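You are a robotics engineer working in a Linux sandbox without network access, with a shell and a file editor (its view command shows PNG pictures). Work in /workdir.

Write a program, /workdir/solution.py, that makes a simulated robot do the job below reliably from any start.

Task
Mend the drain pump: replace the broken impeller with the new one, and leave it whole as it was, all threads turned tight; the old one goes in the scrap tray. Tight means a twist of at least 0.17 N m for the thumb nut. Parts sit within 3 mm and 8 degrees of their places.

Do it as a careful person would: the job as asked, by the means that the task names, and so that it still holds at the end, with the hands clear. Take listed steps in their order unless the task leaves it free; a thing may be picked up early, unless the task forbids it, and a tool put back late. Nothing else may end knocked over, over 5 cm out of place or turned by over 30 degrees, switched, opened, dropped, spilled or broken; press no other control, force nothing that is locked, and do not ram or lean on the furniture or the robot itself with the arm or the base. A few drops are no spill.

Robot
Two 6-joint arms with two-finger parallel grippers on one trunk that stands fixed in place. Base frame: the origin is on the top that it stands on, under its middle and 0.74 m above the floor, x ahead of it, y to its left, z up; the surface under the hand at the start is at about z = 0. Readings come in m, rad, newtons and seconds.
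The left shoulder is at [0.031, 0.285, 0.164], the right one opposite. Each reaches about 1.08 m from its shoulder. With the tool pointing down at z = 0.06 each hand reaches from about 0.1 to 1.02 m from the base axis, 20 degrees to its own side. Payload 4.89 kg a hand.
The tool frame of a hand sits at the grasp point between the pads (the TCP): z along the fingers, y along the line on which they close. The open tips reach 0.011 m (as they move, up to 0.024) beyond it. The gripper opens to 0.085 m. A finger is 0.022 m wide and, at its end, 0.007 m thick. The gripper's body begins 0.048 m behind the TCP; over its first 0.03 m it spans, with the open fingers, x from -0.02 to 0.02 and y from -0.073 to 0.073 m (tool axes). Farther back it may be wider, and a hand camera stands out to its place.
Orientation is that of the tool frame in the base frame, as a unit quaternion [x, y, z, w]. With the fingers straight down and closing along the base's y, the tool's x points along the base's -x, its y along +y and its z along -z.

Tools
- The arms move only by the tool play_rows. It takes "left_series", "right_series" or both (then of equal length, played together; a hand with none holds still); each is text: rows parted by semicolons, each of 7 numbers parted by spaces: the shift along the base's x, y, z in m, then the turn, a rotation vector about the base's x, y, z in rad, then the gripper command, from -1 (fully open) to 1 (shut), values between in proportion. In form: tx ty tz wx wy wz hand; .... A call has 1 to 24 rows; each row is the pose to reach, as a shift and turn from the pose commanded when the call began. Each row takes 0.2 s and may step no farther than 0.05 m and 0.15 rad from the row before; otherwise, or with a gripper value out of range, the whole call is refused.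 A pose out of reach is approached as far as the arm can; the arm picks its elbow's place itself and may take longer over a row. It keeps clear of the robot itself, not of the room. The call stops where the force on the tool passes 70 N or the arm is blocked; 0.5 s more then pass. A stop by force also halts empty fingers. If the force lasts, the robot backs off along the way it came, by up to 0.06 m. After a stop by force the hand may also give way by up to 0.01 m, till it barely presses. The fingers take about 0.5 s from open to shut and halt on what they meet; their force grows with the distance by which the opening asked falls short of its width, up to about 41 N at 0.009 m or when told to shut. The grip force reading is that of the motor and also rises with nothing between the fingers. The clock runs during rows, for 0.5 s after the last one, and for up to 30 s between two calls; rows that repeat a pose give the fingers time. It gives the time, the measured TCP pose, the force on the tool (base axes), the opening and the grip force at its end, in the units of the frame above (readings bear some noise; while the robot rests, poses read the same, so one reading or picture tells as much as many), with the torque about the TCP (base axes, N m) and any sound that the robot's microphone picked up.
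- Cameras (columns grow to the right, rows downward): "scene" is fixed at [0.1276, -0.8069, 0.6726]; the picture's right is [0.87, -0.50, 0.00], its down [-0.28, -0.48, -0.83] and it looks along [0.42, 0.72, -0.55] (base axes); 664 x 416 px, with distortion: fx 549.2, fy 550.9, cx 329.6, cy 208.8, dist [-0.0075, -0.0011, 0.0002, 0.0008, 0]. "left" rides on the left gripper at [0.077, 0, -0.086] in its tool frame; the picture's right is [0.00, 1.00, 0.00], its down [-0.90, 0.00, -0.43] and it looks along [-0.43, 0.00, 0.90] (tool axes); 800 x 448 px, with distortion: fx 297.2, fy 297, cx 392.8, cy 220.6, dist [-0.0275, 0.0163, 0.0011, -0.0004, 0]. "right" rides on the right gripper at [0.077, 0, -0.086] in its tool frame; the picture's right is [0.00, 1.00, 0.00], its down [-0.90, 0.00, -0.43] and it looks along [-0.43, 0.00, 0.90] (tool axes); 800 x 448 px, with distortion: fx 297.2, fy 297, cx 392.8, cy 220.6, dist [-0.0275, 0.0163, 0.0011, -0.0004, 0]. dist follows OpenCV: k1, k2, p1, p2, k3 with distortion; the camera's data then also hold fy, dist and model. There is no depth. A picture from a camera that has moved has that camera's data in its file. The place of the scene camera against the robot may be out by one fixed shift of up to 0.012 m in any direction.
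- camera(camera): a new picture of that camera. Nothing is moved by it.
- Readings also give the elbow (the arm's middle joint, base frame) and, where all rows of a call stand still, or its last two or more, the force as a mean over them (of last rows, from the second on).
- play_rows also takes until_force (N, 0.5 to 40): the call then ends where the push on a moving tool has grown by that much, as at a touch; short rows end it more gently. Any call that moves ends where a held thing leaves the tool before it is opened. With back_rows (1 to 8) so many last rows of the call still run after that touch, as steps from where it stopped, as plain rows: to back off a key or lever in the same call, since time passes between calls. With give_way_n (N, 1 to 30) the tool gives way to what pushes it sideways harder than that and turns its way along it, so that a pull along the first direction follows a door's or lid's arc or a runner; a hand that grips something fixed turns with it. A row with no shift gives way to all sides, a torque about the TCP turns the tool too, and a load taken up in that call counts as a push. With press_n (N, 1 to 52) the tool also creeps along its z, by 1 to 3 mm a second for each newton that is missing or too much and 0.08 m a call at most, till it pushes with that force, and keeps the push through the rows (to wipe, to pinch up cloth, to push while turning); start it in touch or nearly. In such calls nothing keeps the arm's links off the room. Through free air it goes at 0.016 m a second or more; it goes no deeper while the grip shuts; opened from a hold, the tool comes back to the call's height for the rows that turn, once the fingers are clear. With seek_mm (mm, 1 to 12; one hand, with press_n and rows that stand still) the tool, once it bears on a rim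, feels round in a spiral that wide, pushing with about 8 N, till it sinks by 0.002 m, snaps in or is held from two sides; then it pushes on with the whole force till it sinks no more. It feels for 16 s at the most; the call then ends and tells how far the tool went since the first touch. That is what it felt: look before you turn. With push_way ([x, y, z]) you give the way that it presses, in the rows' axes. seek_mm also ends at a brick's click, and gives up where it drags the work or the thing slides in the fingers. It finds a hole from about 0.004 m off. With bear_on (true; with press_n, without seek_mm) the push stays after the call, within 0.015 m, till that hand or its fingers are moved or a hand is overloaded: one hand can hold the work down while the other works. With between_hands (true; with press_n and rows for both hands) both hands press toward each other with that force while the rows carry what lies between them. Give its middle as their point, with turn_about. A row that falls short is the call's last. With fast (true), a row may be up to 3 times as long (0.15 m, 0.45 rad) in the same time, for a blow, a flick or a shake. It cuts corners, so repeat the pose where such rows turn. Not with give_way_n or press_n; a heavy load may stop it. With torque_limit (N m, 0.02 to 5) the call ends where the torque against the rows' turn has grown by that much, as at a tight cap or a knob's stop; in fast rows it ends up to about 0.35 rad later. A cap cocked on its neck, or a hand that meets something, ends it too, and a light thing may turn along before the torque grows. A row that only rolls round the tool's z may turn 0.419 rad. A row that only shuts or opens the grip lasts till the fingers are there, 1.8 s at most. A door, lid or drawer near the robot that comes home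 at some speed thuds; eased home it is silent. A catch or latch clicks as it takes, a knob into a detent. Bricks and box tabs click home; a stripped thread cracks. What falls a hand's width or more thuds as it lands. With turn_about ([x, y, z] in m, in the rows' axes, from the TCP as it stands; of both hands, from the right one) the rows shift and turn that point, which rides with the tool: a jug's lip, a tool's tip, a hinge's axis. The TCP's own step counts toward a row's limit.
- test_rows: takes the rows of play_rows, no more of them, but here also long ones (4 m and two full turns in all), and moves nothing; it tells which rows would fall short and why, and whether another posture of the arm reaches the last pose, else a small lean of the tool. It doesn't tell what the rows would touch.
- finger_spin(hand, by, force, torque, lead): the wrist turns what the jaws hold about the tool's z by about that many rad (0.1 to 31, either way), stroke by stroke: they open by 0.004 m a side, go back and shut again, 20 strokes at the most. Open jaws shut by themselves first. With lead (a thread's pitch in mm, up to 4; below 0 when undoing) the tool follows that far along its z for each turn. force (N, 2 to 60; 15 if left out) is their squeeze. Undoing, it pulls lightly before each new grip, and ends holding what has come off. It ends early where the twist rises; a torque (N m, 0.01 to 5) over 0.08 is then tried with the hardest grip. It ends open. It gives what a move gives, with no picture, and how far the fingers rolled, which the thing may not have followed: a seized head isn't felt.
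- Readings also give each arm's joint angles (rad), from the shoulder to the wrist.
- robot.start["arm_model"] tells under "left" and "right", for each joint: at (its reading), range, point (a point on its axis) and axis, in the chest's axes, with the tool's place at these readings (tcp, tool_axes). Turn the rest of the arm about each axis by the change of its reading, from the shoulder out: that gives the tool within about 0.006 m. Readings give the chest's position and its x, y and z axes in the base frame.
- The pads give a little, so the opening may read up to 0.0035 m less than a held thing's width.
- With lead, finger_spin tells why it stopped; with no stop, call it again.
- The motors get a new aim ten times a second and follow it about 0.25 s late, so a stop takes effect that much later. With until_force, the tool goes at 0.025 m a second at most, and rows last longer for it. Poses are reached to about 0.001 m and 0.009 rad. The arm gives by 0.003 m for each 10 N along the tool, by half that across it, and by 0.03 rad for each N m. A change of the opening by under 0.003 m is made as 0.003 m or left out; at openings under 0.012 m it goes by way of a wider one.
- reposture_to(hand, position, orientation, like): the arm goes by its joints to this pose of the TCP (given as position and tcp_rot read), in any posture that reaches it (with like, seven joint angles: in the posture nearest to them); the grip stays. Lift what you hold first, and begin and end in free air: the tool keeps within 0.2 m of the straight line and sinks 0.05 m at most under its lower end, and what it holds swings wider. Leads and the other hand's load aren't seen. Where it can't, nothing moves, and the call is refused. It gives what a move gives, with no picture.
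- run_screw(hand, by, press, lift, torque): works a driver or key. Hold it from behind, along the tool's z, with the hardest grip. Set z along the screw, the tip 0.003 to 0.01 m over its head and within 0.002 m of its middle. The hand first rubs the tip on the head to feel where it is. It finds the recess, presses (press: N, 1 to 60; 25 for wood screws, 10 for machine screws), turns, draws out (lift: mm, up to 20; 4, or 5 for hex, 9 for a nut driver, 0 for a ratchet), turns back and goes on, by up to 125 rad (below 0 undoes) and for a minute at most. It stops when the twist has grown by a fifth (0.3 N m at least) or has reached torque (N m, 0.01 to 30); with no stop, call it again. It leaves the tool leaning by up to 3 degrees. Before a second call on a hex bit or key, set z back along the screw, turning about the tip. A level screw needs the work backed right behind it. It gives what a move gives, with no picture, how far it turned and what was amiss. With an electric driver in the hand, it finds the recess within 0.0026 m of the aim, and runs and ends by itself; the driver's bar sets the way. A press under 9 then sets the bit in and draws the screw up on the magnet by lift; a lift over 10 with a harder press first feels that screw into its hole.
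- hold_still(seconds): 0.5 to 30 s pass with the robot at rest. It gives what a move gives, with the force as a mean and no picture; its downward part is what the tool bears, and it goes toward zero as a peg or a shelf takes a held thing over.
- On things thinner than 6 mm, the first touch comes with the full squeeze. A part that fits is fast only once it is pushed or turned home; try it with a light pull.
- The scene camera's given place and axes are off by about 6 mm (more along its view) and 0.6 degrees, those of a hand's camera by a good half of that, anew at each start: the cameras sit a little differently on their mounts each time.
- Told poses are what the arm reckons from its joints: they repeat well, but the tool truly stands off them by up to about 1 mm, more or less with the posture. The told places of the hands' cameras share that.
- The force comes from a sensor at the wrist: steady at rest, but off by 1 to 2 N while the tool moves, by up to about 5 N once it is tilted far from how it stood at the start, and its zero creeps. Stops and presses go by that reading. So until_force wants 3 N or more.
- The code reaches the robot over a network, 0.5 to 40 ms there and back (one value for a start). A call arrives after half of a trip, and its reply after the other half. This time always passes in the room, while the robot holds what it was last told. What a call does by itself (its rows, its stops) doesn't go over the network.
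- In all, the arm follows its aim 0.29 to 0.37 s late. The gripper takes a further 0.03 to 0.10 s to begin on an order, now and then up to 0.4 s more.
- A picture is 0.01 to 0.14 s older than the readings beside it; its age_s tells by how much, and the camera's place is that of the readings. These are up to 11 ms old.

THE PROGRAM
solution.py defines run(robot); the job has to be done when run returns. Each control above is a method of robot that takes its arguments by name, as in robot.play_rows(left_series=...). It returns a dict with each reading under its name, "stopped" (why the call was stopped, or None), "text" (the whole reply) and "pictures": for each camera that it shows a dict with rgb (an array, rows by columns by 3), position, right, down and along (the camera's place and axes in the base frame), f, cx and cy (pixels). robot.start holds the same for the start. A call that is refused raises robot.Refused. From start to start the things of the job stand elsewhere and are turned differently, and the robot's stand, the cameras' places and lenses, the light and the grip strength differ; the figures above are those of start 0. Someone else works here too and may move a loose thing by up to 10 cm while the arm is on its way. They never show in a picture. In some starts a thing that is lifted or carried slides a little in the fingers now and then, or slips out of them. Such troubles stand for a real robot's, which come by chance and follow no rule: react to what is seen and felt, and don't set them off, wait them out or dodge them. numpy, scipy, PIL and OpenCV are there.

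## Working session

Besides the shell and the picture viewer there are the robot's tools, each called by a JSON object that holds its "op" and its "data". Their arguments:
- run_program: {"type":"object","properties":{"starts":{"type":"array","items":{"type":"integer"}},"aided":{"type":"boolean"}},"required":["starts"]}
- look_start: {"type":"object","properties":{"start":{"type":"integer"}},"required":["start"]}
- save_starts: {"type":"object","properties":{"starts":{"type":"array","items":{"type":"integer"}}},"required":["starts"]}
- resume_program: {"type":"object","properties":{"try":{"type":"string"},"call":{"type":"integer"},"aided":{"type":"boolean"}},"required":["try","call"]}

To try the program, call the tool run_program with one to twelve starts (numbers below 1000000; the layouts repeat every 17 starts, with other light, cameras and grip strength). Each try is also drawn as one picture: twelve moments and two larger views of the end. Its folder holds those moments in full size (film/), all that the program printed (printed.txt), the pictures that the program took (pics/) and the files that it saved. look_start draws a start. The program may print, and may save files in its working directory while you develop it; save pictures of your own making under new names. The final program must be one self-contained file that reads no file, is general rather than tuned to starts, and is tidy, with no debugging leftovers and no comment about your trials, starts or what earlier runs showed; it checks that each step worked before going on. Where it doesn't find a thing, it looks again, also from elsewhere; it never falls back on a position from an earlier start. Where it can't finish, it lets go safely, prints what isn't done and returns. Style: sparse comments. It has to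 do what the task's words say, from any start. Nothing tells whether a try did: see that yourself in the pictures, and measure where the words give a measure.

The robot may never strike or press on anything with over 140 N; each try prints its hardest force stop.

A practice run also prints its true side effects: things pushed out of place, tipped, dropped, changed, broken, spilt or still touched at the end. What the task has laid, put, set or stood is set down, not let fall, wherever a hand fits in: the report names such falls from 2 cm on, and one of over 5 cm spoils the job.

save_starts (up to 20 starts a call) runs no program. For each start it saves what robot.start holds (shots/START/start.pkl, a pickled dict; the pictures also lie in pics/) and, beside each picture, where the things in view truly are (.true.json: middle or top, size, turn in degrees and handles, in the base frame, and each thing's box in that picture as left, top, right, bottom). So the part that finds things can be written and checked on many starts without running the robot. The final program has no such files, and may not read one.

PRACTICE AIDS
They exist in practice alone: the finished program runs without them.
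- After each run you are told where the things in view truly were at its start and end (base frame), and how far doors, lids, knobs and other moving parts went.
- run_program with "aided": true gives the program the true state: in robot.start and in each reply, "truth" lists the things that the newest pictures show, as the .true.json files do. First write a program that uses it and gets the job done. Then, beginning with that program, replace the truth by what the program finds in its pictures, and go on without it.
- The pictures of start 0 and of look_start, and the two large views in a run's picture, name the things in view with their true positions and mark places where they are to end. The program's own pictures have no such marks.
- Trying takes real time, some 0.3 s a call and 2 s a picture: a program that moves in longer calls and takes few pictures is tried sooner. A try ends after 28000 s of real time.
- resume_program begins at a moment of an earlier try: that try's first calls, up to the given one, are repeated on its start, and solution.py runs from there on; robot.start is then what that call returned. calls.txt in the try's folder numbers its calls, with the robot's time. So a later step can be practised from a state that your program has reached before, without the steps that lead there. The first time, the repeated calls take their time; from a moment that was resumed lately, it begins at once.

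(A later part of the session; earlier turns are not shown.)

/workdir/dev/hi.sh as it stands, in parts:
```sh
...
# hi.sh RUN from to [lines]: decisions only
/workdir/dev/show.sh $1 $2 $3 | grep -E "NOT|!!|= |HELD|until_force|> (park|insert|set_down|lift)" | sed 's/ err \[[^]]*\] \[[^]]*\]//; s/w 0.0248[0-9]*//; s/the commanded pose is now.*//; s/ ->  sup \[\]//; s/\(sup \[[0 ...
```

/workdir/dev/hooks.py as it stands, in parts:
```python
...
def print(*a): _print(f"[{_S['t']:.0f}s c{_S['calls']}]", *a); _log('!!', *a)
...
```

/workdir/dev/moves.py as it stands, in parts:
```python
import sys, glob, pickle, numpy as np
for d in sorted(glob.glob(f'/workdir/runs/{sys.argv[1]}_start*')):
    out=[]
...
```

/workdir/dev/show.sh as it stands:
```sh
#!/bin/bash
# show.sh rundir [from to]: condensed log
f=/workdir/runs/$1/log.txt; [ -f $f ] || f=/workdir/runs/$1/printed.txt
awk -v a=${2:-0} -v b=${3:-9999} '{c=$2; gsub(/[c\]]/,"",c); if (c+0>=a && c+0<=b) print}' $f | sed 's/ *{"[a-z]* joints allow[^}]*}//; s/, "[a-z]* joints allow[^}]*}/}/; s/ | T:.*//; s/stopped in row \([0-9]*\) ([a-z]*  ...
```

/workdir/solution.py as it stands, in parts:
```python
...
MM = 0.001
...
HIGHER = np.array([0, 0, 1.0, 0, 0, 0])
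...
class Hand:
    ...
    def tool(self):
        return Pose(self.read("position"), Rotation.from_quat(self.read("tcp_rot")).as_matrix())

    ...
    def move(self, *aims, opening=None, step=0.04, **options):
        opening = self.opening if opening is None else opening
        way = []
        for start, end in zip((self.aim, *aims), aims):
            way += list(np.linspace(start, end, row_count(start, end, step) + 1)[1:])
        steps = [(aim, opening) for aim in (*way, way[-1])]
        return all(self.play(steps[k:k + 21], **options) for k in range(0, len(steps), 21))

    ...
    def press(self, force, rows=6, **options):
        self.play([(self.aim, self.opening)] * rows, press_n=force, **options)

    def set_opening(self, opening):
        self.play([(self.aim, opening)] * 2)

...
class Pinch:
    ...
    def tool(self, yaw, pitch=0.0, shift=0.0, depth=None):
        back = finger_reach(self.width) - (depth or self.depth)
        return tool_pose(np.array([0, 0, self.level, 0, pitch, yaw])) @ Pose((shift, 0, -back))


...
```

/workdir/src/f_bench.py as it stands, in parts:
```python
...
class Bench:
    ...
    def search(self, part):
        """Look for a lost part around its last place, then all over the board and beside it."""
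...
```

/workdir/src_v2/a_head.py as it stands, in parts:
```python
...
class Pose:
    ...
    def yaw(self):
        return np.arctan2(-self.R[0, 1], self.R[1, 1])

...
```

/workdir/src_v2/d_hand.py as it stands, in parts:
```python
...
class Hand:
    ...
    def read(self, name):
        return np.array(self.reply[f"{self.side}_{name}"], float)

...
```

View /workdir/runs/028_start101/film.png

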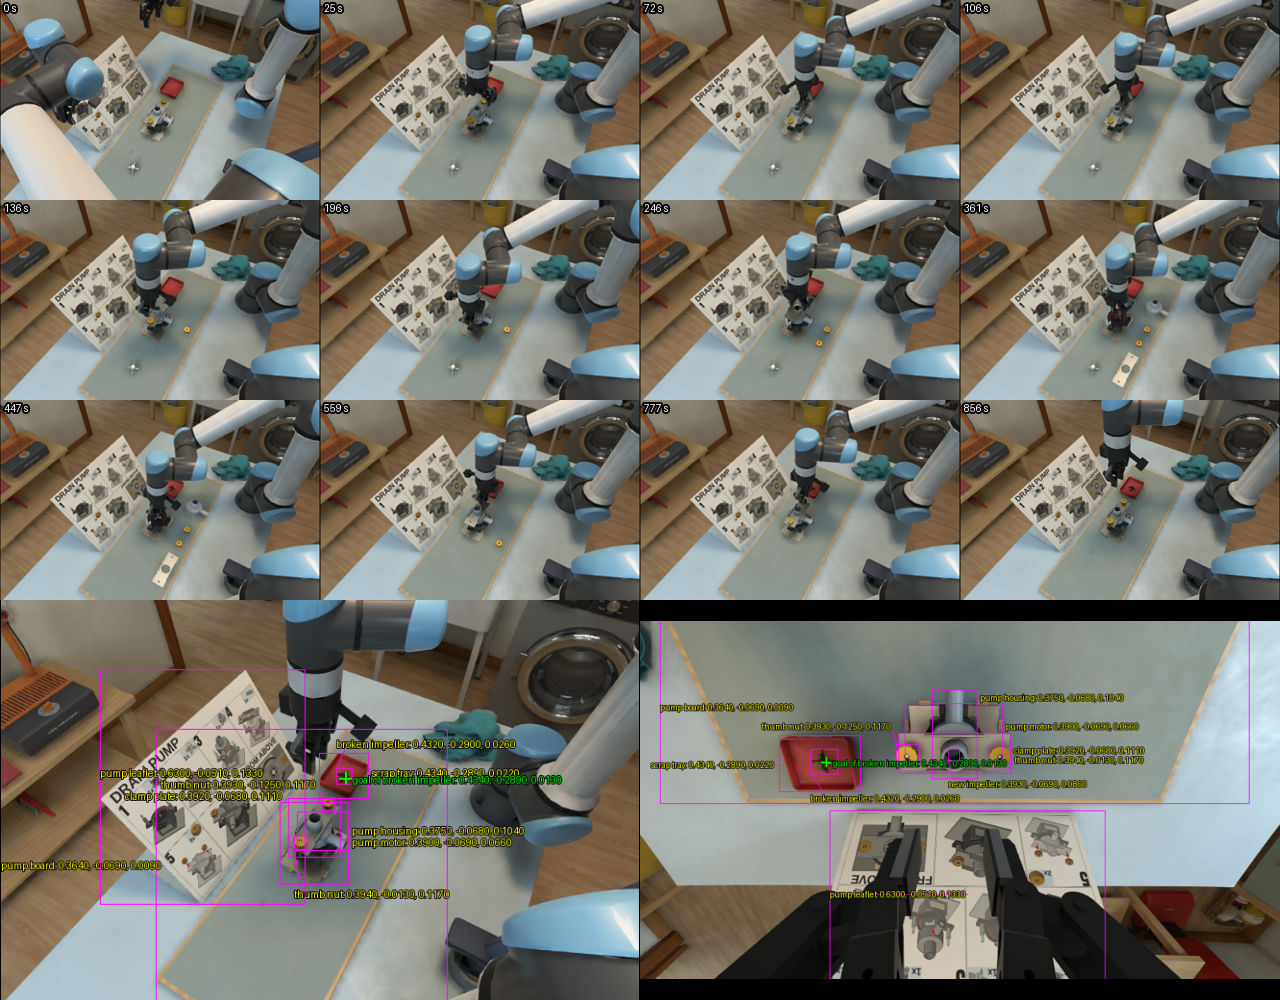

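```bash
cd /workdir && python - <<'EOF'
import re,glob,numpy as np
print('impeller: stop height over the aim at each feel / presses')
for d in sorted(glob.glob('runs/02[348]_start*')):
    L=open(d+'/log.txt').read().split('\n'); on=False; out=[]
    for l in L:
        if '> fit_impeller' in l: on=True
        if '> grasp housing' in l or '> park' in l: on=False
        m=re.search(r"~r n=\d+ (\{.*?\}) to \[(.*?)\].*?err \[(.*?)\].* F\[(.*?)\]",l)
        if on and m:
            z=float(m[2].split()[2]); e=float(m[3].split()[2]); o=eval(m[1])
            if o.get('until_force')==5: aim=z+5; out.append(f'{e-5:.1f}')
            elif 'seek_mm' in o: out.append('s')
            elif o.get('press_n',0)>=30: out.append(f"P{o['press_n']}"+('click' if 'click' in l else ''))
            elif o.get('press_n')==1 and out[-1][0]=='P': out.append(f'>{z+e-aim:.1f}')
    print(d[5:],' '.join(out))
free=[]
for d in sorted(glob.glob('runs/028_start*')):
    v=[float(m[1]) for l in open(d+'/log.txt') if (m:=re.search(r'~r .*Mz (\S+) gap 3[34]',l))]
    free.append((np.mean(v),np.std(v)))
print(np.round(free,3).T)
EOF
dev/show.sh 028_start107 395 430 | grep -E "~r|tighten" | sed 's/.*> tighten/tighten/; s/ err .* F\[/ F[/; s/^\[[0-9]*s //' | cut -c1-110
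```

```text
impeller: stop height over the aim at each feel / presses
023_start4 13.5 s 2.2 P30 >2.1 -2.8 P42 >-4.8
023_start8 0.7 P30 >-0.5
024_start1 1.8 P30 >0.3
024_start11 13.0 s 1.6 P30 >0.0
024_start13 0.5 P30 >-1.1
024_start2 1.0 P30 >-0.5
024_start3 12.8 s 1.4 P30 >-0.9
024_start6 1.1 P30 >1.2 -3.2 P42 >-6.1
024_start7 0.7 P30 >0.2 -3.0 P42 >-4.8
024_start9 0.9 P30 >0.9 -2.8 P42 >-6.0
028_start100 14.7 s 2.5 s 2.5 s 0.6 P30 >-1.4
028_start101 1.0 P30 >-0.3
028_start102 14.5 s 0.4 P30 >-0.1
028_start103 15.3 s 3.0 s 3.0 s 14.6 s 3.5 s 2.9 s 2.4 P30 >1.6
028_start104 0.9 P30 >-0.4
028_start105 -0.3 P30 >-0.4 -2.7 P42 >-6.0
028_start106 13.5 s 3.1 s 2.9 s 12.9 s 1.8 P30 >-0.4
028_start107 1.0 P30 >0.9 -2.9 P42 >-5.1
028_start108 15.8 s 4.1 s 3.4 s 15.6 s 3.5 s 2.8 s 14.9 s 3.7 s 2.7 s 11.8 s 0.7 P30 >-1.5
028_start109 -0.1 P30 >-1.5
028_start110 2.1 P30 >1.2 -3.1 P42 >-4.7
028_start111 12.9 s 1.5 P30 >0.2
[[-0.015  0.017 -0.016  0.011 -0.007  0.005 -0.007  0.003 -0.007 -0.004
  -0.007  0.023]
 [ 0.011  0.014  0.013  0.01   0.011  0.014  0.014  0.012  0.017  0.018
   0.01   0.016]]
c395]   ~r n=3  to [392.8 -126.4 208.7] [0.0 0.0 29.9] F[0.1 0.0 -0.6] Mz -0.01 gap 34.0  
c396]   ~r n=5  to [392.7 -14.4 208.7] [0.0 0.0 0.1] F[-0.3 0.2 -0.4] Mz 0.0 gap 34.0  
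c398]   ~r n=2  to [392.3 -15.1 208.7] [0.0 0.0 -0.1] F[-0.7 0.4 0.1] Mz 0.01 gap 34.0  
c399]   ~r n=6 {'until_force': 10} to [392.3 -15.1 159.8] [0.0 0.0 -0.1] F[-0.3 0.8 -0.2] Mz 0.01 gap 34.0  
c401]   ~r n=2  to [392.0 -15.0 153.0] [0.0 0.0 0.3] F[0.0 0.6 0.0] Mz 0.01 gap 34.0  
c402]   ~r n=5 {'until_force': 6} to [392.0 -15.0 137.1] [0.0 0.0 0.3] F[0.3 0.7 -0.3] Mz 0.0 gap 34.0  
c403]   ~r n=2  to [392.0 -15.0 137.1] [0.0 0.0 0.3] F[0.0 -0.4 1.7] Mz -0.1 gap 24.4  
c404]  ~r n=13  to [392.0 -15.0 137.1] [0.0 0.0 186.1] F[0.3 -1.7 1.5] Mz -0.07 gap 24.8  
c405]  ~r n=1  to [392.0 -15.0 137.1] [0.0 0.0 180.3] F[0.0 0.0 0.1] Mz 0.18 gap 24.8  
c406]  ~r n=1  to [392.0 -15.0 137.1] [0.0 0.0 176.9] F[-0.4 0.1 0.7] Mz 0.18 gap 24.4  
c407]  ~r n=1  to [392.0 -15.0 137.1] [0.0 0.0 173.4] F[0.0 0.0 -0.2] Mz 0.21 gap 24.4  
c408]  ~r n=2  to [392.0 -15.0 137.1] [0.0 0.0 173.4] F[0.0 0.1 -0.2] Mz 0.0 gap 34.4  
tighten right thumb nut
c409]   ~r n=3  to [392.0 -15.0 208.7] [0.0 0.0 173.4] F[-0.4 0.5 -0.2] Mz -0.01 gap 34.4  
c410]   ~r n=21  to [392.5 -117.2 208.7] [0.0 0.0 15.4] F[0.1 0.0 -0.2] Mz -0.01 gap 34.4  
c411]   ~r n=3  to [392.6 -127.0 208.7] [0.0 0.0 0.3] F[0.2 0.2 0.0] Mz -0.01 gap 34.4  
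c413]   ~r n=2  to [392.5 -126.7 208.7] [0.0 0.0 0.0] F[-0.3 -0.1 -0.2] Mz 0.01 gap 34.4  
c414]   ~r n=6 {'until_force': 10} to [392.5 -126.7 159.5] [0.0 0.0 0.0] F[-0.6 0.5 -0.3] Mz 0.0 gap 34.4  
c416]   ~r n=2  to [392.4 -126.5 152.0] [0.0 0.0 -0.1] F[0.3 0.4 0.4] Mz 0.0 gap 34.4  
c417]   ~r n=5 {'until_force': 6} to [392.4 -126.5 136.2] [0.0 0.0 -0.1] F[-0.4 0.5 0.1] Mz 0.01 gap 34.4  
c418]   ~r n=2  to [392.4 -126.5 136.2] [0.0 0.0 -0.1] F[0.0 1.7 -0.2] Mz 0.1 gap 24.4  
c419]  ~r n=13  to [392.4 -126.5 136.2] [0.0 0.0 174.1] F[-0.2 -0.6 1.2] Mz 0.0 gap 24.4  
c420]  ~r n=1  to [392.4 -126.5 136.2] [0.0 0.0 168.4] F[-0.4 0.7 0.8] Mz 0.22 gap 24.4  
c421]  ~r n=1  to [392.4 -126.5 136.1] [0.0 0.0 163.6] F[0.1 1.4 0.4] Mz 0.25 gap 24.4  
c422]  ~r n=1  to [392.4 -126.5 136.1] [0.0 0.0 160.2] F[-2.0 3.0 0.4] Mz 0.26 gap 24.4  
c423]  ~r n=1  to [392.4 -126.5 136.1] [0.0 0.0 156.8] F[-1.8 2.7 0.1] Mz 0.27 gap 24.4  
c424]  ~r n=2  to [392.4 -126.5 136.1] [0.0 0.0 156.8] F[-0.1 -0.2 0.6] Mz 0.0 gap 34.0  
c425]  ~r n=3  to [392.4 -126.5 208.7] [0.0 0.0 156.8] F[0.3 0.9 -0.4] Mz -0.01 gap 34.0  
c426]  ~r n=10  to [392.5 -70.5 208.7] [0.0 0.0 89.9] F[-0.6 0.3 -0.2] Mz 0.0 gap 34.0  
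c428]  ~r n=13  to [392.5 -70.5 208.7] [0.0 0.0 -0.1] F[-0.2 0.4 -0.1] Mz -0.01 gap 34.0  
c430] ~r n=4  to [392.5 -70.5 320.0] [0.0 0.0 -0.1] F[0.0 0.0 -0.6] Mz -0.02 gap 34.0  
```

```bash
cd /workdir && ls runs/028_start103 | grep -v "^v[0-9]" ; sed -n '1,3p' runs/028_start103/calls.txt | cut -c1-250; grep -il "click" runs/028_start*/*.txt | head -3; grep -n "press_n.: 30" runs/028_start103/log.txt | cut -c1-60; dev/show.sh 028_start103 186 226 | grep -E "~r|follow|hold|measure|sits" | sed 's/^\[[0-9]*s //; s/  */ /g; s/NOT.*/NOT/' | cut -c1-150 | tail -32
```

```text
calls.txt
film
film.png
log.txt
pics
printed.txt
solution.py
1 1.1 s play_rows
2 2.3 s play_rows
3 5.3 s play_rows
301:[451s c215]  ~r n=12 {'press_n': 30} to [394.8 -68.8 115
c196] ~r n=2 to [394.8 -69.2 118.3] [-0.3 -0.1 46.5] err [0.0 -0.1 -0.1] [-0.1 0.0 0.0] F[-0.1 0.7 0.7] Mz 0.0 gap 14.9 
c197] ~r n=2 to [395.5 -69.4 118.3] [-0.3 0.3 46.3] err [-0.8 0.1 -0.1] [0.0 -0.5 0.2] F[0.2 0.7 0.7] Mz 0.0 gap 14.9 
c198] = follow_slide new impeller -> sup [0.48, 0.51, 0.58, 0.42, 0.34, 0.37, 0.59, 0.57, 0.46] in hand [-0.0 0.4 39.6] [-0.6 0.3 136.3]
c198] = measure_pump -> True sup [0.73] [395.3 -68.2 8.6] yaw 0.1 tilt 0.0 
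c199] ~r n=3 to [395.5 -68.1 129.1] [-0.3 0.3 46.3] err [0.8 -0.3 -0.3] [-0.3 0.3 -0.3] F[0.3 0.4 0.0] Mz -0.01 gap 14.9 
c200] ~r n=12 {'until_force': 5.0} to [395.5 -68.1 107.1] [-0.3 0.3 46.3] err [0.9 -0.2 19.6] [-0.3 0.3 -0.3] F[-0.3 0.5 0.8] Mz 0.0 gap 14.9 NOT
c201] ~r n=6 {'press_n': 10, 'seek_mm': 3} to [396.4 -68.3 126.7] [-0.6 0.6 46.1] err [-0.6 -0.7 -11.1] [0.8 0.0 -0.2] F[-0.2 1.1 2.4] Mz 0.0 gap 14.9
c202] ~r n=6 {'press_n': 1} to [395.8 -69.0 115.6] [0.2 0.7 45.9] err [0.0 0.0 0.1] [0.0 0.0 0.0] F[0.2 1.2 0.8] Mz 0.0 gap 14.9 
c203] ~r n=6 {'until_force': 5.0} to [395.8 -69.0 107.1] [0.2 0.7 45.9] err [-0.1 0.0 8.5] [0.0 0.0 0.0] F[-0.2 1.1 2.0] Mz -0.01 gap 14.9 NOT
c204] ~r n=6 {'press_n': 10, 'seek_mm': 3} to [395.7 -69.0 115.6] [0.2 0.7 45.9] err [-1.2 -0.9 -0.8] [-0.3 1.0 -0.4] F[-3.9 -6.8 10.8] Mz 0.01 gap 14
c205] ~r n=6 {'press_n': 1} to [394.5 -69.9 114.8] [-0.2 1.7 45.5] err [0.2 0.2 0.3] [0.3 0.0 0.0] F[-0.4 -3.4 0.0] Mz 0.01 gap 14.9 
c206] ~r n=5 {'until_force': 5.0} to [394.7 -69.7 107.1] [0.1 1.7 45.5] err [0.1 -0.1 7.9] [0.1 -0.0 -0.1] F[-1.5 -1.2 3.1] Mz 0.0 gap 14.9 NOT
c207] ~r n=6 {'press_n': 10, 'seek_mm': 3} to [394.8 -69.8 115.0] [0.2 1.7 45.4] err [-0.4 -0.2 0.1] [-0.6 -1.8 0.2] F[2.2 1.8 0.5] Mz 0.0 gap 14.9 NO
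c208] ~r n=6 {'press_n': 1} to [394.4 -70.0 115.1] [-0.5 -0.2 45.6] err [-0.1 0.0 0.0] [0.0 0.0 0.0] F[2.1 1.8 0.9] Mz 0.0 gap 14.9 
c209] ~r n=7 {'until_force': 12} to [394.3 -70.0 132.1] [-0.5 -0.2 45.6] err [-0.1 0.1 -0.6] [0.1 0.3 -0.1] F[0.1 0.7 0.1] Mz 0.01 gap 14.9 
c210] ~r n=2 to [394.3 -70.0 118.3] [-0.5 -0.2 45.6] err [0.0 -0.2 -0.8] [0.1 0.3 -0.1] F[0.2 0.7 0.7] Mz 0.02 gap 14.9 
c211] ~r n=2 to [395.5 -68.1 118.3] [-0.3 0.3 46.3] err [-0.6 -1.0 -0.8] [0.1 0.6 -0.3] F[-1.6 -2.4 1.9] Mz 0.02 gap 14.9 
c212] = follow_slide new impeller -> sup [0.44, 0.46, 0.59, 0.4, 0.33, 0.39, 0.59, 0.6, 0.47] in hand [-0.9 0.4 40.3] [-0.6 0.2 133.8]
c212] = measure_pump -> True sup [0.74] [394.9 -68.4 8.6] yaw 0.0 tilt 0.0 
c213] ~r n=3 to [394.6 -69.0 129.8] [-0.3 0.4 43.8] err [0.2 0.5 -0.5] [-0.1 0.0 0.3] F[0.6 0.7 -0.5] Mz -0.01 gap 14.9 
c214] ~r n=13 {'until_force': 5.0} to [394.6 -69.0 107.8] [-0.3 0.4 43.8] err [0.2 0.2 7.4] [-0.1 -0.3 0.3] F[0.1 0.7 1.5] Mz 0.02 gap 14.9 NOT
c215] ~r n=12 {'press_n': 30} to [394.8 -68.8 115.2] [-0.5 0.1 44.1] err [0.0 -0.1 -1.1] [-0.1 -0.1 -0.0] F[-6.7 -4.3 29.4] Mz 0.03 gap 14.9 
c216] ~r n=6 {'press_n': 1} to [394.8 -68.9 114.1] [-0.6 0.0 44.1] err [0.0 0.0 0.3] [0.0 0.1 0.0] F[0.5 0.5 1.4] Mz 0.02 gap 14.9 
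c217] ~r n=7 {'until_force': 3.5} to [394.8 -68.9 119.4] [-0.6 0.1 44.1] err [-0.3 0.3 -4.6] [0.0 0.0 0.0] F[0.4 0.3 0.2] Mz 0.02 gap 14.9 NOT
c218] ~r n=2 to [394.5 -68.6 114.8] [-0.6 0.1 44.1] err [1.0 0.5 0.1] [0.0 0.0 0.0] F[0.6 1.0 0.8] Mz 0.02 gap 26.4 
c219] ~r n=3 to [394.5 -68.6 144.8] [-0.6 0.1 44.1] err [0.6 0.1 -0.2] [0.0 0.0 0.0] F[0.3 0.8 0.0] Mz -0.01 gap 26.4 
c220] ~r n=3 to [394.5 -68.6 208.6] [-0.6 0.1 44.1] err [0.6 0.2 0.0] [-0.0 -0.1 -0.0] F[0.4 0.5 -0.2] Mz 0.0 gap 26.4 
c221] = measure_pump -> True sup [0.78] [395.0 -68.2 8.6] yaw 0.1 tilt 0.0 new imp[0.0 0.0 -0.0]-85.9
c221] = sits new impeller -> True sup [0.72] [395.0 -68.2 72.6] yaw -85.9 tilt 0.0 SEATED
c222] ~r n=7 to [284.8 -223.4 208.6] [0.0 0.0 0.6] err [0.5 0.8 -0.6] [0.5 0.1 -0.2] F[0.3 0.8 0.4] Mz -0.01 gap 26.4 
c224] ~r n=12 {'until_force': 10} to [284.5 -223.1 108.3] [0.0 0.0 0.5] err [0.7 0.4 -0.0] [0.3 0.1 0.0] F[0.5 0.5 1.0] Mz 0.0 gap 48.5 
c226] ~r n=2 to [285.1 -223.0 100.3] [0.0 0.0 0.6] err [0.0 0.2 -0.3] [-0.1 -0.1 -0.0] F[0.3 0.5 1.0] Mz 0.01 gap 48.5 
```

```bash
cd /workdir && python - <<'EOF'
import re,glob
for d in sorted(glob.glob('runs/028_start*'))[::2]:
    L=open(d+'/log.txt').read().split('\n'); cur=None; out=[]
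    for l in L:
        m=re.search(r'> tighten (\w+)',l)
        if m: cur=[m[1][0]+':']; out.append(cur); y0=None
        if '> inspect' in l: cur=None
        m=re.search(r'~r n=(\d+) +to \[.*?\] \[(.*?)\].*Mz (\S+) gap ([\d.]+)',l)
        if cur and m and float(m[4])<27:
            y=float(m[2].split()[2])
            if int(m[1])>5: y0=y if y0 is None else y0
            elif y0 is not None: cur.append(f'{y0-y:.0f}/{float(m[3])*100:.0f}')
    print(d[-3:],' | '.join(' '.join(c[:1]+c[1:][-7:]) for c in out))
EOF
```

```text
100 l: 132/6 135/6 138/6 142/6 145/6 149/6 152/7 | r: 113/10 121/14 126/13 132/17 135/14 140/18 143/19 | l: 6/18 13/26 | r: 6/24
102 l: 143/6 147/8 150/6 154/9 158/9 161/9 164/11 | r: 115/16 119/17 122/13 127/17 130/17 134/16 137/18 | l: 6/21 10/21 13/22 17/26 | r: 6/23 10/24 13/21 19/28
104 l: 139/6 145/7 149/9 153/9 156/11 160/11 163/12 | r: 118/16 123/19 126/18 130/17 134/19 137/20 141/21 | l: 6/27 | r: 6/25
106 l: 153/4 162/8 166/8 171/9 175/10 178/10 182/13 | r: 102/13 106/15 109/15 113/14 116/16 120/14 123/17 | l: 6/26 14/24 25/5 42/36 | r: 6/19 12/17 21/26 | l: 6/10 23/51 | r: 6/26 9/26 13/26 16/25 19/27
108 l: 163/11 166/8 170/10 173/7 178/11 181/11 185/14 | r: 106/17 109/15 113/14 117/15 120/17 124/11 130/21 | l: 6/13 20/38 | r: 6/6 21/27 | l: 6/20 10/10 25/44 | r: 6/27
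110 l: 117/6 121/6 124/5 127/5 131/4 134/4 138/8 | r: 105/11 114/11 122/11 131/14 136/16 140/14 146/20 | l: 6/19 9/20 13/18 16/24 | r: 6/16 14/20 19/17 27/24 30/21 34/21 38/32 | l: 6/28
```

```bash
cd /workdir && python - <<'EOF'
import re,glob
for d in sorted(glob.glob('runs/02[34]_start*')):
    L=open(d+'/log.txt').read().split('\n'); cur=None; out=[]; yaw={}; pend=None
    for l in L:
        if 'LOOK' in l:
            for y,a in re.findall(r'thumb nut \[\d+ (-?\d+) \d+\] (\S+?)/',l):
                yaw['l' if abs(int(y)-py)<200 and int(y)>py else 'r']=float(a) if 'py' in globals() else 0
            if pend: pend[0].append(f"=> nut {(pend[1]-yaw[pend[0][0][0]]+180)%360-180:.0f}"); pend=None
        m=re.search(r'= (?:fit_mount|measure_pump) -> True.*?\] \[\S+ (\S+)',l)
        if m: py=float(m[1])
        elif 'py' not in globals(): py=-70
        m=re.search(r'> tighten (\w+)',l)
        if m: cur=[m[1][0]+':']; out.append(cur); y0=None
        if '> inspect' in l: cur=None
        m=re.search(r'~r n=(\d+) +to \[.*?\] \[(.*?)\].*Mz (\S+) gap ([\d.]+)',l)
        if cur and m and float(m[4])<27:
            y=float(m[2].split()[2])
            if int(m[1])>5: y0=y if y0 is None else y0
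            elif y0 is not None: cur.append(f'{y0-y:.0f}/{float(m[3])*100:.0f}'); pend=(cur,yaw[cur[0][0]])
    print(d[5:],' | '.join(' '.join(c[:1]+c[1:][-4:]) for c in out))
EOF
```

```text
023_start4 l: 133/8 137/9 140/10 => nut 139 | r: 141/18 145/20 148/22 => nut 147 | l: 16/25 19/25 23/27 => nut 22 | r: 6/24 9/25 => nut 9
023_start8 l: 162/11 166/11 169/13 => nut 165 | r: 104/14 107/13 111/17 => nut 108 | l: 23/28 26/29 30/32 => nut 29 | r: 16/22 21/22 25/27 => nut 26 | l: 6/34 => nut 3
024_start1 l: 176/12 179/13 183/14 => nut 179 | r: 112/12 117/16 120/18 => nut 120 | l: 6/28 => nut 1 | r: 6/19 10/20 13/23 => nut 12Traceback (most recent call last):
  File "<stdin>", line 19, in <module>
KeyError: 'l'
```

```bash
cd /workdir && python - <<'EOF'
import re,glob
for d in sorted(glob.glob('runs/02[4-7]_start*')):
    L=open(d+'/log.txt').read().split('\n'); cur=None; out=[]; yaw={'l':0,'r':0}; pend=None; py=-70
    for l in L:
        if 'LOOK' in l:
            m=re.search(r'pump motor \[\d+ (-?\d+)',l)
            if m: py=int(m[1])
            for y,a in re.findall(r'thumb nut \[\d+ (-?\d+) \d+\] (\S+?)/',l): yaw['l' if int(y)>py else 'r']=float(a)
            if pend: pend[0].append(f"=> {(pend[1]-yaw[pend[0][0][0]]+180)%360-180:.0f}"); pend=None
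        m=re.search(r'> tighten (\w+)',l)
        if m: cur=[m[1][0]+':']; out.append(cur); y0=None
        if '> inspect' in l: cur=None
        m=re.search(r'~r n=(\d+) +to \[.*?\] \[(.*?)\].*Mz (\S+) gap ([\d.]+)',l)
        if cur and m and float(m[4])<27:
            y=float(m[2].split()[2])
            if int(m[1])>5: y0=y if y0 is None else y0
            elif y0 is not None: cur.append(f'{y0-y:.0f}/{float(m[3])*100:.0f}'); pend=(cur,yaw[cur[0][0]])
    if out: print(d[5:],' | '.join(' '.join(c[:1]+c[1:][-5:]) for c in out[2:]))
EOF
```

```text
024_start1 l: 6/28 => 1 | r: 6/19 10/20 13/23 => 12
024_start11 l: 6/20 => 3 | r: 6/21 10/24 13/22 16/25 => 15
024_start13 l: 6/27 9/27 13/30 => 12 | r: 38/28 42/26 45/29 49/32 => 48 | l: 6/18 12/39 => 3
024_start2 l: 6/10 20/22 24/29 => 13 | r: 10/26 14/27 17/26 21/29 => 20 | l: 6/36 => 5
024_start3 l: 6/22 10/22 15/24 19/28 => 18 | r: 14/19 26/16 40/12 57/34 => 40 | l: 6/10 23/21 30/44 => 13 | r: 6/43 => 5
024_start6 l: 6/17 15/30 => 15 | r: 18/22 22/22 25/23 28/25 => 19 | l: 6/27 => 0
024_start7 l: 40/25 44/27 47/26 51/31 => 44 | r: 6/31 => 5
024_start9 l: 6/22 => 5 | r: 18/22 22/23 25/23 28/26 => 28 | l: 6/31 => 5
025_start14 l: 6/25 => 5 | r: 6/22 15/27 20/30 23/32 => 23 | l: 6/31 9/30 13/31 16/34 => 15
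026_start0 l: 6/21 9/16 17/20 21/29 => 1 | r: 30/25 33/26 36/27 40/32 => 39 | l: 6/24 10/16 21/26 24/40 => 2 | r: 6/26 => 4
026_start15 l: 6/25 10/13 27/31 => 10 | r: 6/13 17/26 => 7
026_start5 l: 10/22 14/24 18/25 21/28 => 20 | r: 12/28 15/18 29/15 45/37 => 29 | l: 6/37 => 6
027_start11 l: 6/24 10/15 24/46 => 1 | r: 6/29 10/30 14/35 => 12
027_start12 l: 25/24 29/26 32/24 36/28 => 23 | r: 15/23 19/20 26/26 29/27 => 25 | l: 6/28 => 0
027_start16 l: 10/25 13/25 16/25 20/30 => 20 | r: 6/19 13/27 => 13
027_start4 l: 32/35 36/33 40/36 43/39 => 31 | r: 16/28 23/23 34/22 47/44 => 30 | l: 6/18 14/37 => 1
027_start7 l: 6/30 9/31 => 8 | r: 20/25 26/29 29/30 33/32 => 32 | l: 6/20 11/33 => 2
```

```bash
cd /workdir && for r in 028_start103 028_start104 028_start108; do echo $r; awk '/> fit_impeller/{f=1} f&&/~r|follow_slide|hold/{print; n++} n>=6{exit}' runs/$r/log.txt | sed 's/^\[[0-9]*s //; s/  */ /g; s/NOT.*/NOT/; s/\(err \[[^]]*\]\) \[[^]]*\]/\1/' | cut -c1-150; done; python - <<'EOF'
import re,glob,numpy as np
res={}
for d in sorted(glob.glob('runs/02[348]_start*')):
    part=None
    for l in open(d+'/log.txt'):
        m=re.search(r'\] +> (insert|park|grasp|fit_nut|tighten) (.*)',l)
        if m: part=m[2].split()[-1] if m[1]=='insert' else None; first=True
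        m=re.search(r"~r n=\d+ \{'until_force': 5.0\} to \[(.*?)\].*?err \[(.*?)\]",l)
        if part and m: res.setdefault(part,[]).append(round(float(m[2].split()[2])-5,1))
for k,v in res.items():
    if k!='impeller': print(k,sorted(v))
EOF
```

```text
028_start103
c182] ~r n=3 to [329.6 71.9 86.6] [0.0 0.0 178.6] err [-0.3 -0.0 -0.5] F[0.5 0.9 0.4] Mz 0.0 gap 14.9 
c183] ~r n=21 to [393.6 -67.0 125.0] [-0.3 0.3 46.3] err [-2.1 3.8 2.1] F[-4.9 13.2 7.1] Mz 0.01 gap 15.2 
c184] = follow_slide new impeller -> sup [0.29, 0.64, 0.52, 0.37, 0.29, 0.3, 0.55, 0.53, 0.32] in hand [-0.0 0.4 39.6] [-0.6 0.3 136.3]
c185] ~r n=3 to [395.5 -69.4 129.1] [-0.3 0.3 46.3] err [1.3 -3.5 -1.7] F[-2.3 3.9 4.2] Mz 0.0 gap 15.5 
c186] ~r n=12 {'until_force': 5.0} to [395.5 -69.4 107.1] [-0.3 0.3 46.3] err [1.2 -3.6 20.3] F[-0.1 0.9 1.4] Mz 0.0 gap 15.5 NOT
c187] ~r n=6 {'press_n': 10, 'seek_mm': 3} to [396.7 -73.0 127.4] [-0.9 1.0 46.1] err [-1.8 2.1 -12.3] F[-0.3 1.3 1.8] Mz 0.03 gap 14.9 NOT
028_start104
c184] ~r n=3 to [406.6 197.4 86.2] [0.0 0.0 145.4] err [0.4 -0.1 -0.6] F[-1.1 0.7 -0.4] Mz -0.02 gap 14.9 
c185] ~r n=21 to [392.9 -62.3 155.7] [0.0 0.2 4.2] err [0.2 -0.1 0.3] F[-0.8 0.7 0.6] Mz 0.0 gap 14.9 
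c186] ~r n=2 to [392.5 -69.3 140.8] [0.0 0.3 0.4] err [0.2 -0.3 -0.2] F[-1.0 0.9 0.3] Mz -0.02 gap 14.9 
c187] = follow_slide new impeller -> sup [0.54, 0.57, 0.71, 0.83, 0.54, 0.83, 0.7, 0.67, 0.71] in hand [1.2 0.1 40.9] [0.2 0.2 90.2]
c188] ~r n=3 to [393.9 -69.5 130.6] [0.0 -0.3 0.3] err [-0.3 -0.0 -0.1] F[-0.9 0.7 0.6] Mz 0.0 gap 14.9 
c189] ~r n=12 {'until_force': 5.0} to [393.9 -69.5 108.6] [0.0 -0.3 0.3] err [-0.2 0.4 5.9] F[-0.6 0.8 2.0] Mz -0.01 gap 14.9 NOT
028_start108
c187] ~r n=3 to [400.0 85.4 86.9] [0.0 0.0 137.4] err [-0.2 -0.4 0.6] F[0.4 0.0 0.1] Mz -0.03 gap 14.9 
c188] ~r n=21 to [395.7 -68.5 125.4] [-0.0 0.1 0.1] err [-0.5 -0.4 0.8] F[-0.1 -0.7 2.1] Mz 0.01 gap 14.9 
c189] ~r n=1 to [395.7 -68.5 125.4] [-0.0 0.1 0.1] err [-0.6 -0.2 0.9] F[-0.6 -1.0 2.3] Mz 0.01 gap 14.9 
c190] = follow_slide new impeller -> sup [0.18, 0.8, 0.8, 0.37, 0.34, 0.32, 0.79, 0.71, 0.67] in hand [0.0 0.3 38.9] [-0.1 -0.1 89.9]
c191] ~r n=3 to [396.1 -69.4 128.7] [-0.0 0.1 -0.2] err [0.5 0.0 -0.5] F[0.1 -0.1 0.4] Mz 0.01 gap 14.9 
c192] ~r n=12 {'until_force': 5.0} to [396.1 -69.4 106.7] [-0.0 0.1 -0.2] err [0.7 0.0 20.8] F[0.0 -0.6 0.9] Mz 0.01 gap 14.9 NOT
housing [-0.3, -0.3, -0.2, -0.1, -0.1, -0.1, 0.0, 0.0, 0.0, 0.0, 0.1, 0.2, 0.2, 0.2, 0.3, 0.3, 0.3, 0.3, 0.4, 0.5, 0.5, 0.5]
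plate [-3.7, -3.0, -2.9, -2.6, -2.6, -2.5, -2.4, -2.4, -2.3, -2.2, -2.1, -2.1, -2.1, -2.0, -2.0, -1.9, -1.9, -1.9, -1.8, -1.6, -1.5, -0.1, 17.9, 30.1]
nut [-1.1, -1.1, -0.9, -0.7, -0.6, -0.6, -0.6, -0.5, -0.5, -0.5, -0.5, -0.4, -0.4, -0.4, -0.3, -0.3, -0.3, -0.3, -0.3, -0.3, -0.3, -0.2, -0.2, -0.2, -0.2, -0.2, -0.2, -0.2, -0.2, -0.1, -0.1, -0.1, -0.1, 0.0, 0.0, 0.0, 0.0, 0.1, 0.1, 0.2, 0.3, 0.4, 0.4, 0.4, 5.6, 6.3, 6.6]
```

```bash
cd /workdir && cat > dev/touch.py <<'EOF'
# plain (unguarded) moves of the right hand that ended with a force: touch.py BATCH [limit]
import re,glob,sys,numpy as np,collections
res=collections.defaultdict(list); lim=float(sys.argv[2]) if len(sys.argv)>2 else 3.5
for d in sorted(glob.glob(f'/workdir/runs/{sys.argv[1]}_start*')):
    stack=[]
    for l in open(d+'/log.txt'):
        m=re.match(r'\[\d+s (c\d+)\]( +)(.*)',l)
        if not m: continue
        depth=len(m[2])-1; body=m[3]; stack=stack[:depth]
        if body.startswith('> '): stack.append(body[2:].strip().replace('left ','').replace('right ',''))
        k=re.match(r'~r n=(\d+)  to .* F\[(.*?)\].*gap (\S+)',body)
        if k and stack and not re.match('unscrew|tighten|pull_against',stack[-1]):
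            f=np.linalg.norm([float(x) for x in k[2].split()])
            if f>lim: res['/'.join(stack[-2:])].append(f"{d.split('start')[1]}{m[1]}:{f:.0f}")
for k,v in res.items(): print(k,len(v),' '.join(v[:10]))
EOF
python dev/touch.py 028; for r in 028_start103 028_start108; do awk '/> scrap/{f=1} f&&/~r|follow_slide/{print; n++} n>=4{exit}' runs/$r/log.txt | sed 's/^\[[0-9]*s //; s/  */ /g; s/NOT.*/NOT/; s/\(err \[[^]]*\]\) \[[^]]*\]/\1/' | cut -c1-150; grep -B12 "> scrap" runs/$r/log.txt | grep "~r" | tail -1 | cut -c1-90; done
```

```text
grasp thumb nut 4 100c27:4 102c64:5 103c27:4 110c83:5
insert new impeller/carry 9 100c201:20 100c202:21 102c192:6 103c183:16 106c187:4 106c188:5 108c203:4 108c217:4 110c213:5
grasp clamp plate 2 100c259:5 111c230:6
fit_nut thumb nut 129 100c298:4 100c304:4 101c281:4 101c287:7 101c289:4 101c291:5 101c293:4 101c295:5 101c297:5 101c335:4
tighten thumb nut/grasp thumb nut 10 101c389:5 102c344:6 102c412:4 103c403:5 103c443:4 106c433:4 106c447:4 106c461:4 108c533:4 110c433:4
fit_impeller new impeller/insert new impeller 1 103c185:6
grasp broken impeller 1 110c159:4
c161] ~r n=2 to [394.4 -68.1 149.8] [0.0 0.0 89.8] err [-0.1 -0.4 -0.6] F[0.1 0.2 -0.3] Mz 0.01 gap 14.9 
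c162] ~r n=17 to [430.9 -289.1 86.3] [0.0 0.0 0.0] err [-0.2 0.2 -0.1] F[-0.2 1.0 -0.2] Mz 0.01 gap 14.9 
c163] = follow_slide broken impeller -> sup [0.23, 0.71, 0.69, 0.71, 0.51, 0.65, 0.7, 0.66, 0.55] in hand [-0.2 0.8 42.3] [-0.1 -0.1 -0.3]
c164] ~r n=2 to [431.0 -289.9 86.3] [0.0 0.0 0.0] err [0.3 -0.1 -0.2] F[0.3 1.1 0.1] Mz 0.01 gap 14.9 
[315s c155]   ~r n=5  to [394.4 -68.1 138.3] [0.0 0.0 89.8] err [-0.2 -0.1 0.0] [-0.1 0.1 
c167] ~r n=2 to [395.6 -69.0 149.8] [0.0 0.0 90.2] err [-0.5 0.1 0.3] F[0.5 -0.7 0.1] Mz -0.01 gap 14.9 
c168] ~r n=17 to [432.1 -289.3 86.5] [0.0 0.0 0.0] err [-0.0 0.4 0.1] F[0.1 -0.5 0.7] Mz -0.01 gap 14.9 
c169] = follow_slide broken impeller -> sup [0.2, 0.69, 0.6, 0.61, 0.35, 0.33, 0.6, 0.55, 0.5] in hand [0.8 0.2 40.9] [0.6 -0.1 90.2]
c170] ~r n=2 to [433.1 -289.9 86.5] [0.0 0.0 0.0] err [-0.5 0.4 0.1] F[0.7 0.0 0.6] Mz 0.0 gap 14.9 
[322s c160]   ~r n=6  to [395.6 -69.0 138.4] [0.0 0.0 90.2] err [-0.4 0.3 0.4] [0.4 -0.2 -
```

```bash
cd /workdir && sed -n '215,219p' runs/028_start103/calls.txt && cp solution.py /tmp/solution_028.py && cat src/*.py > solution.py && cat >> solution.py <<'EOF'

def run(robot):
    h = Hand(robot, "right"); h.opening = 0.0
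    def say(tag):
        T = [t['centre'] for t in robot.camera(camera='right').get('truth') or [] if t['name'] == 'new impeller']
        print(tag, 'z', round(h.tool.p[2] * 1000, 1), 'F', h.read('ft_force'), 'gap', h.gap, T, '|', h.reply['stopped'], '|', [w for w in str(h.reply.get('text', '')).split('\n') if 'sound' in w.lower() or 'click' in w.lower()])
    say('start'); z = h.aim.copy()
    h.move(z + 2 * MM * HIGHER, step=0.5 * MM); say('up 2')
    h.move(z, step=0.5 * MM); say('back')
    h.press(48, rows=12); say('P48')
    h.press(1); say('P1'); z = h.aim.copy()
    h.move(z + 2 * MM * HIGHER, step=0.5 * MM); say('up 2')
    h.move(z, step=0.5 * MM); h.set_opening(0.026); h.move(z + 0.08 * HIGHER); say('end')
EOF
```

```text
215 450.6 s play_rows
216 452.4 s play_rows
217 453.4 s play_rows
218 454.7 s play_rows
219 455.9 s play_rows
```

{"op": "resume_program", "data": {"try": "028_start103", "call": 217, "aided": true}}

```text
start 103: the program ran to its end; ended at 469 s after 15 calls; force stops 0; side effects: none; picture: runs/029_start103/film.png
truly, at the start (base frame, m): pump housing middle [0.376, -0.07, 0.104], turned -90.0 degrees; clamp plate middle [0.394, -0.07, 0.111], turned -90.0 degrees; new impeller middle [0.329, 0.071, 0.022], turned 134.0 degrees; thumb nut middle [0.394, -0.014, 0.117], turned -90.0 degrees; thumb nut middle [0.394, -0.126, 0.117], turned -90.0 degrees; broken impeller middle [0.394, -0.07, 0.086], turned -90.0 degrees; scrap tray top [0.434, -0.29, 0.013], turned -90.0 degrees; scrap tray middle [0.434, -0.29, 0.022], turned -90.0 degrees; pump leaflet middle [0.633, -0.083, 0.133], turned -91.0 degrees; pump motor middle [0.391, -0.07, 0.066], turned -90.0 degrees; pump board middle [0.364, -0.07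, 0.009], turned -90.0 degrees
truly, at the end (base frame, m): pump housing middle [0.267, -0.224, 0.042], turned -90.0 degrees; clamp plate middle [0.305, 0.196, 0.016], turned -90.0 degrees; new impeller middle [0.395, -0.069, 0.086], turned 5.0 degrees; thumb nut middle [0.265, -0.029, 0.017], turned 174.0 degrees; thumb nut middle [0.264, -0.104, 0.017], turned 175.0 degrees; broken impeller middle [0.43, -0.29, 0.026], turned -180.0 degrees; scrap tray top [0.434, -0.29, 0.013], turned -90.0 degrees; pump motor middle [0.392, -0.069, 0.066], turned -90.0 degrees; pump board middle [0.364, -0.07, 0.009], turned -90.0 degrees; pump leaflet middle [0.633, -0.083, 0.133], turned -91.0 degrees; scrap tray middle [0.434, -0.29, 0.022], turned -90.0 degrees
start z 114.9 F [0.4 0.3 0.2] gap 0.0149 [[0.395, -0.069, 0.088]] | stopped in row 3 (right hand): the force on the tool changed by as much as was asked; the commanded pose now lies on the row's line, as far along as the tool got | []
up 2 z 115.8 F [ 0.4 -2.2 -0.5] gap 0.0149 [[0.395, -0.069, 0.089]] | None | []
back z 115.2 F [-0.1 -2.1  2. ] gap 0.0149 [[0.395, -0.069, 0.088]] | None | []
P48 z 110.9 F [-10.9  -7.   47.2] gap 0.0149 [[0.395, -0.069, 0.086]] | None | []
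P1 z 110.9 F [ 0.6 -2.8  1.8] gap 0.0149 [[0.395, -0.069, 0.086]] | None | []
up 2 z 110.9 F [ 1.1 -0.1 -5.8] gap 0.0149 [[0.395, -0.069, 0.086]] | None | []
end z 190.8 F [ 0.6  1.  -0.1] gap 0.0264 [[0.395, -0.069, 0.086]] | None | []
```

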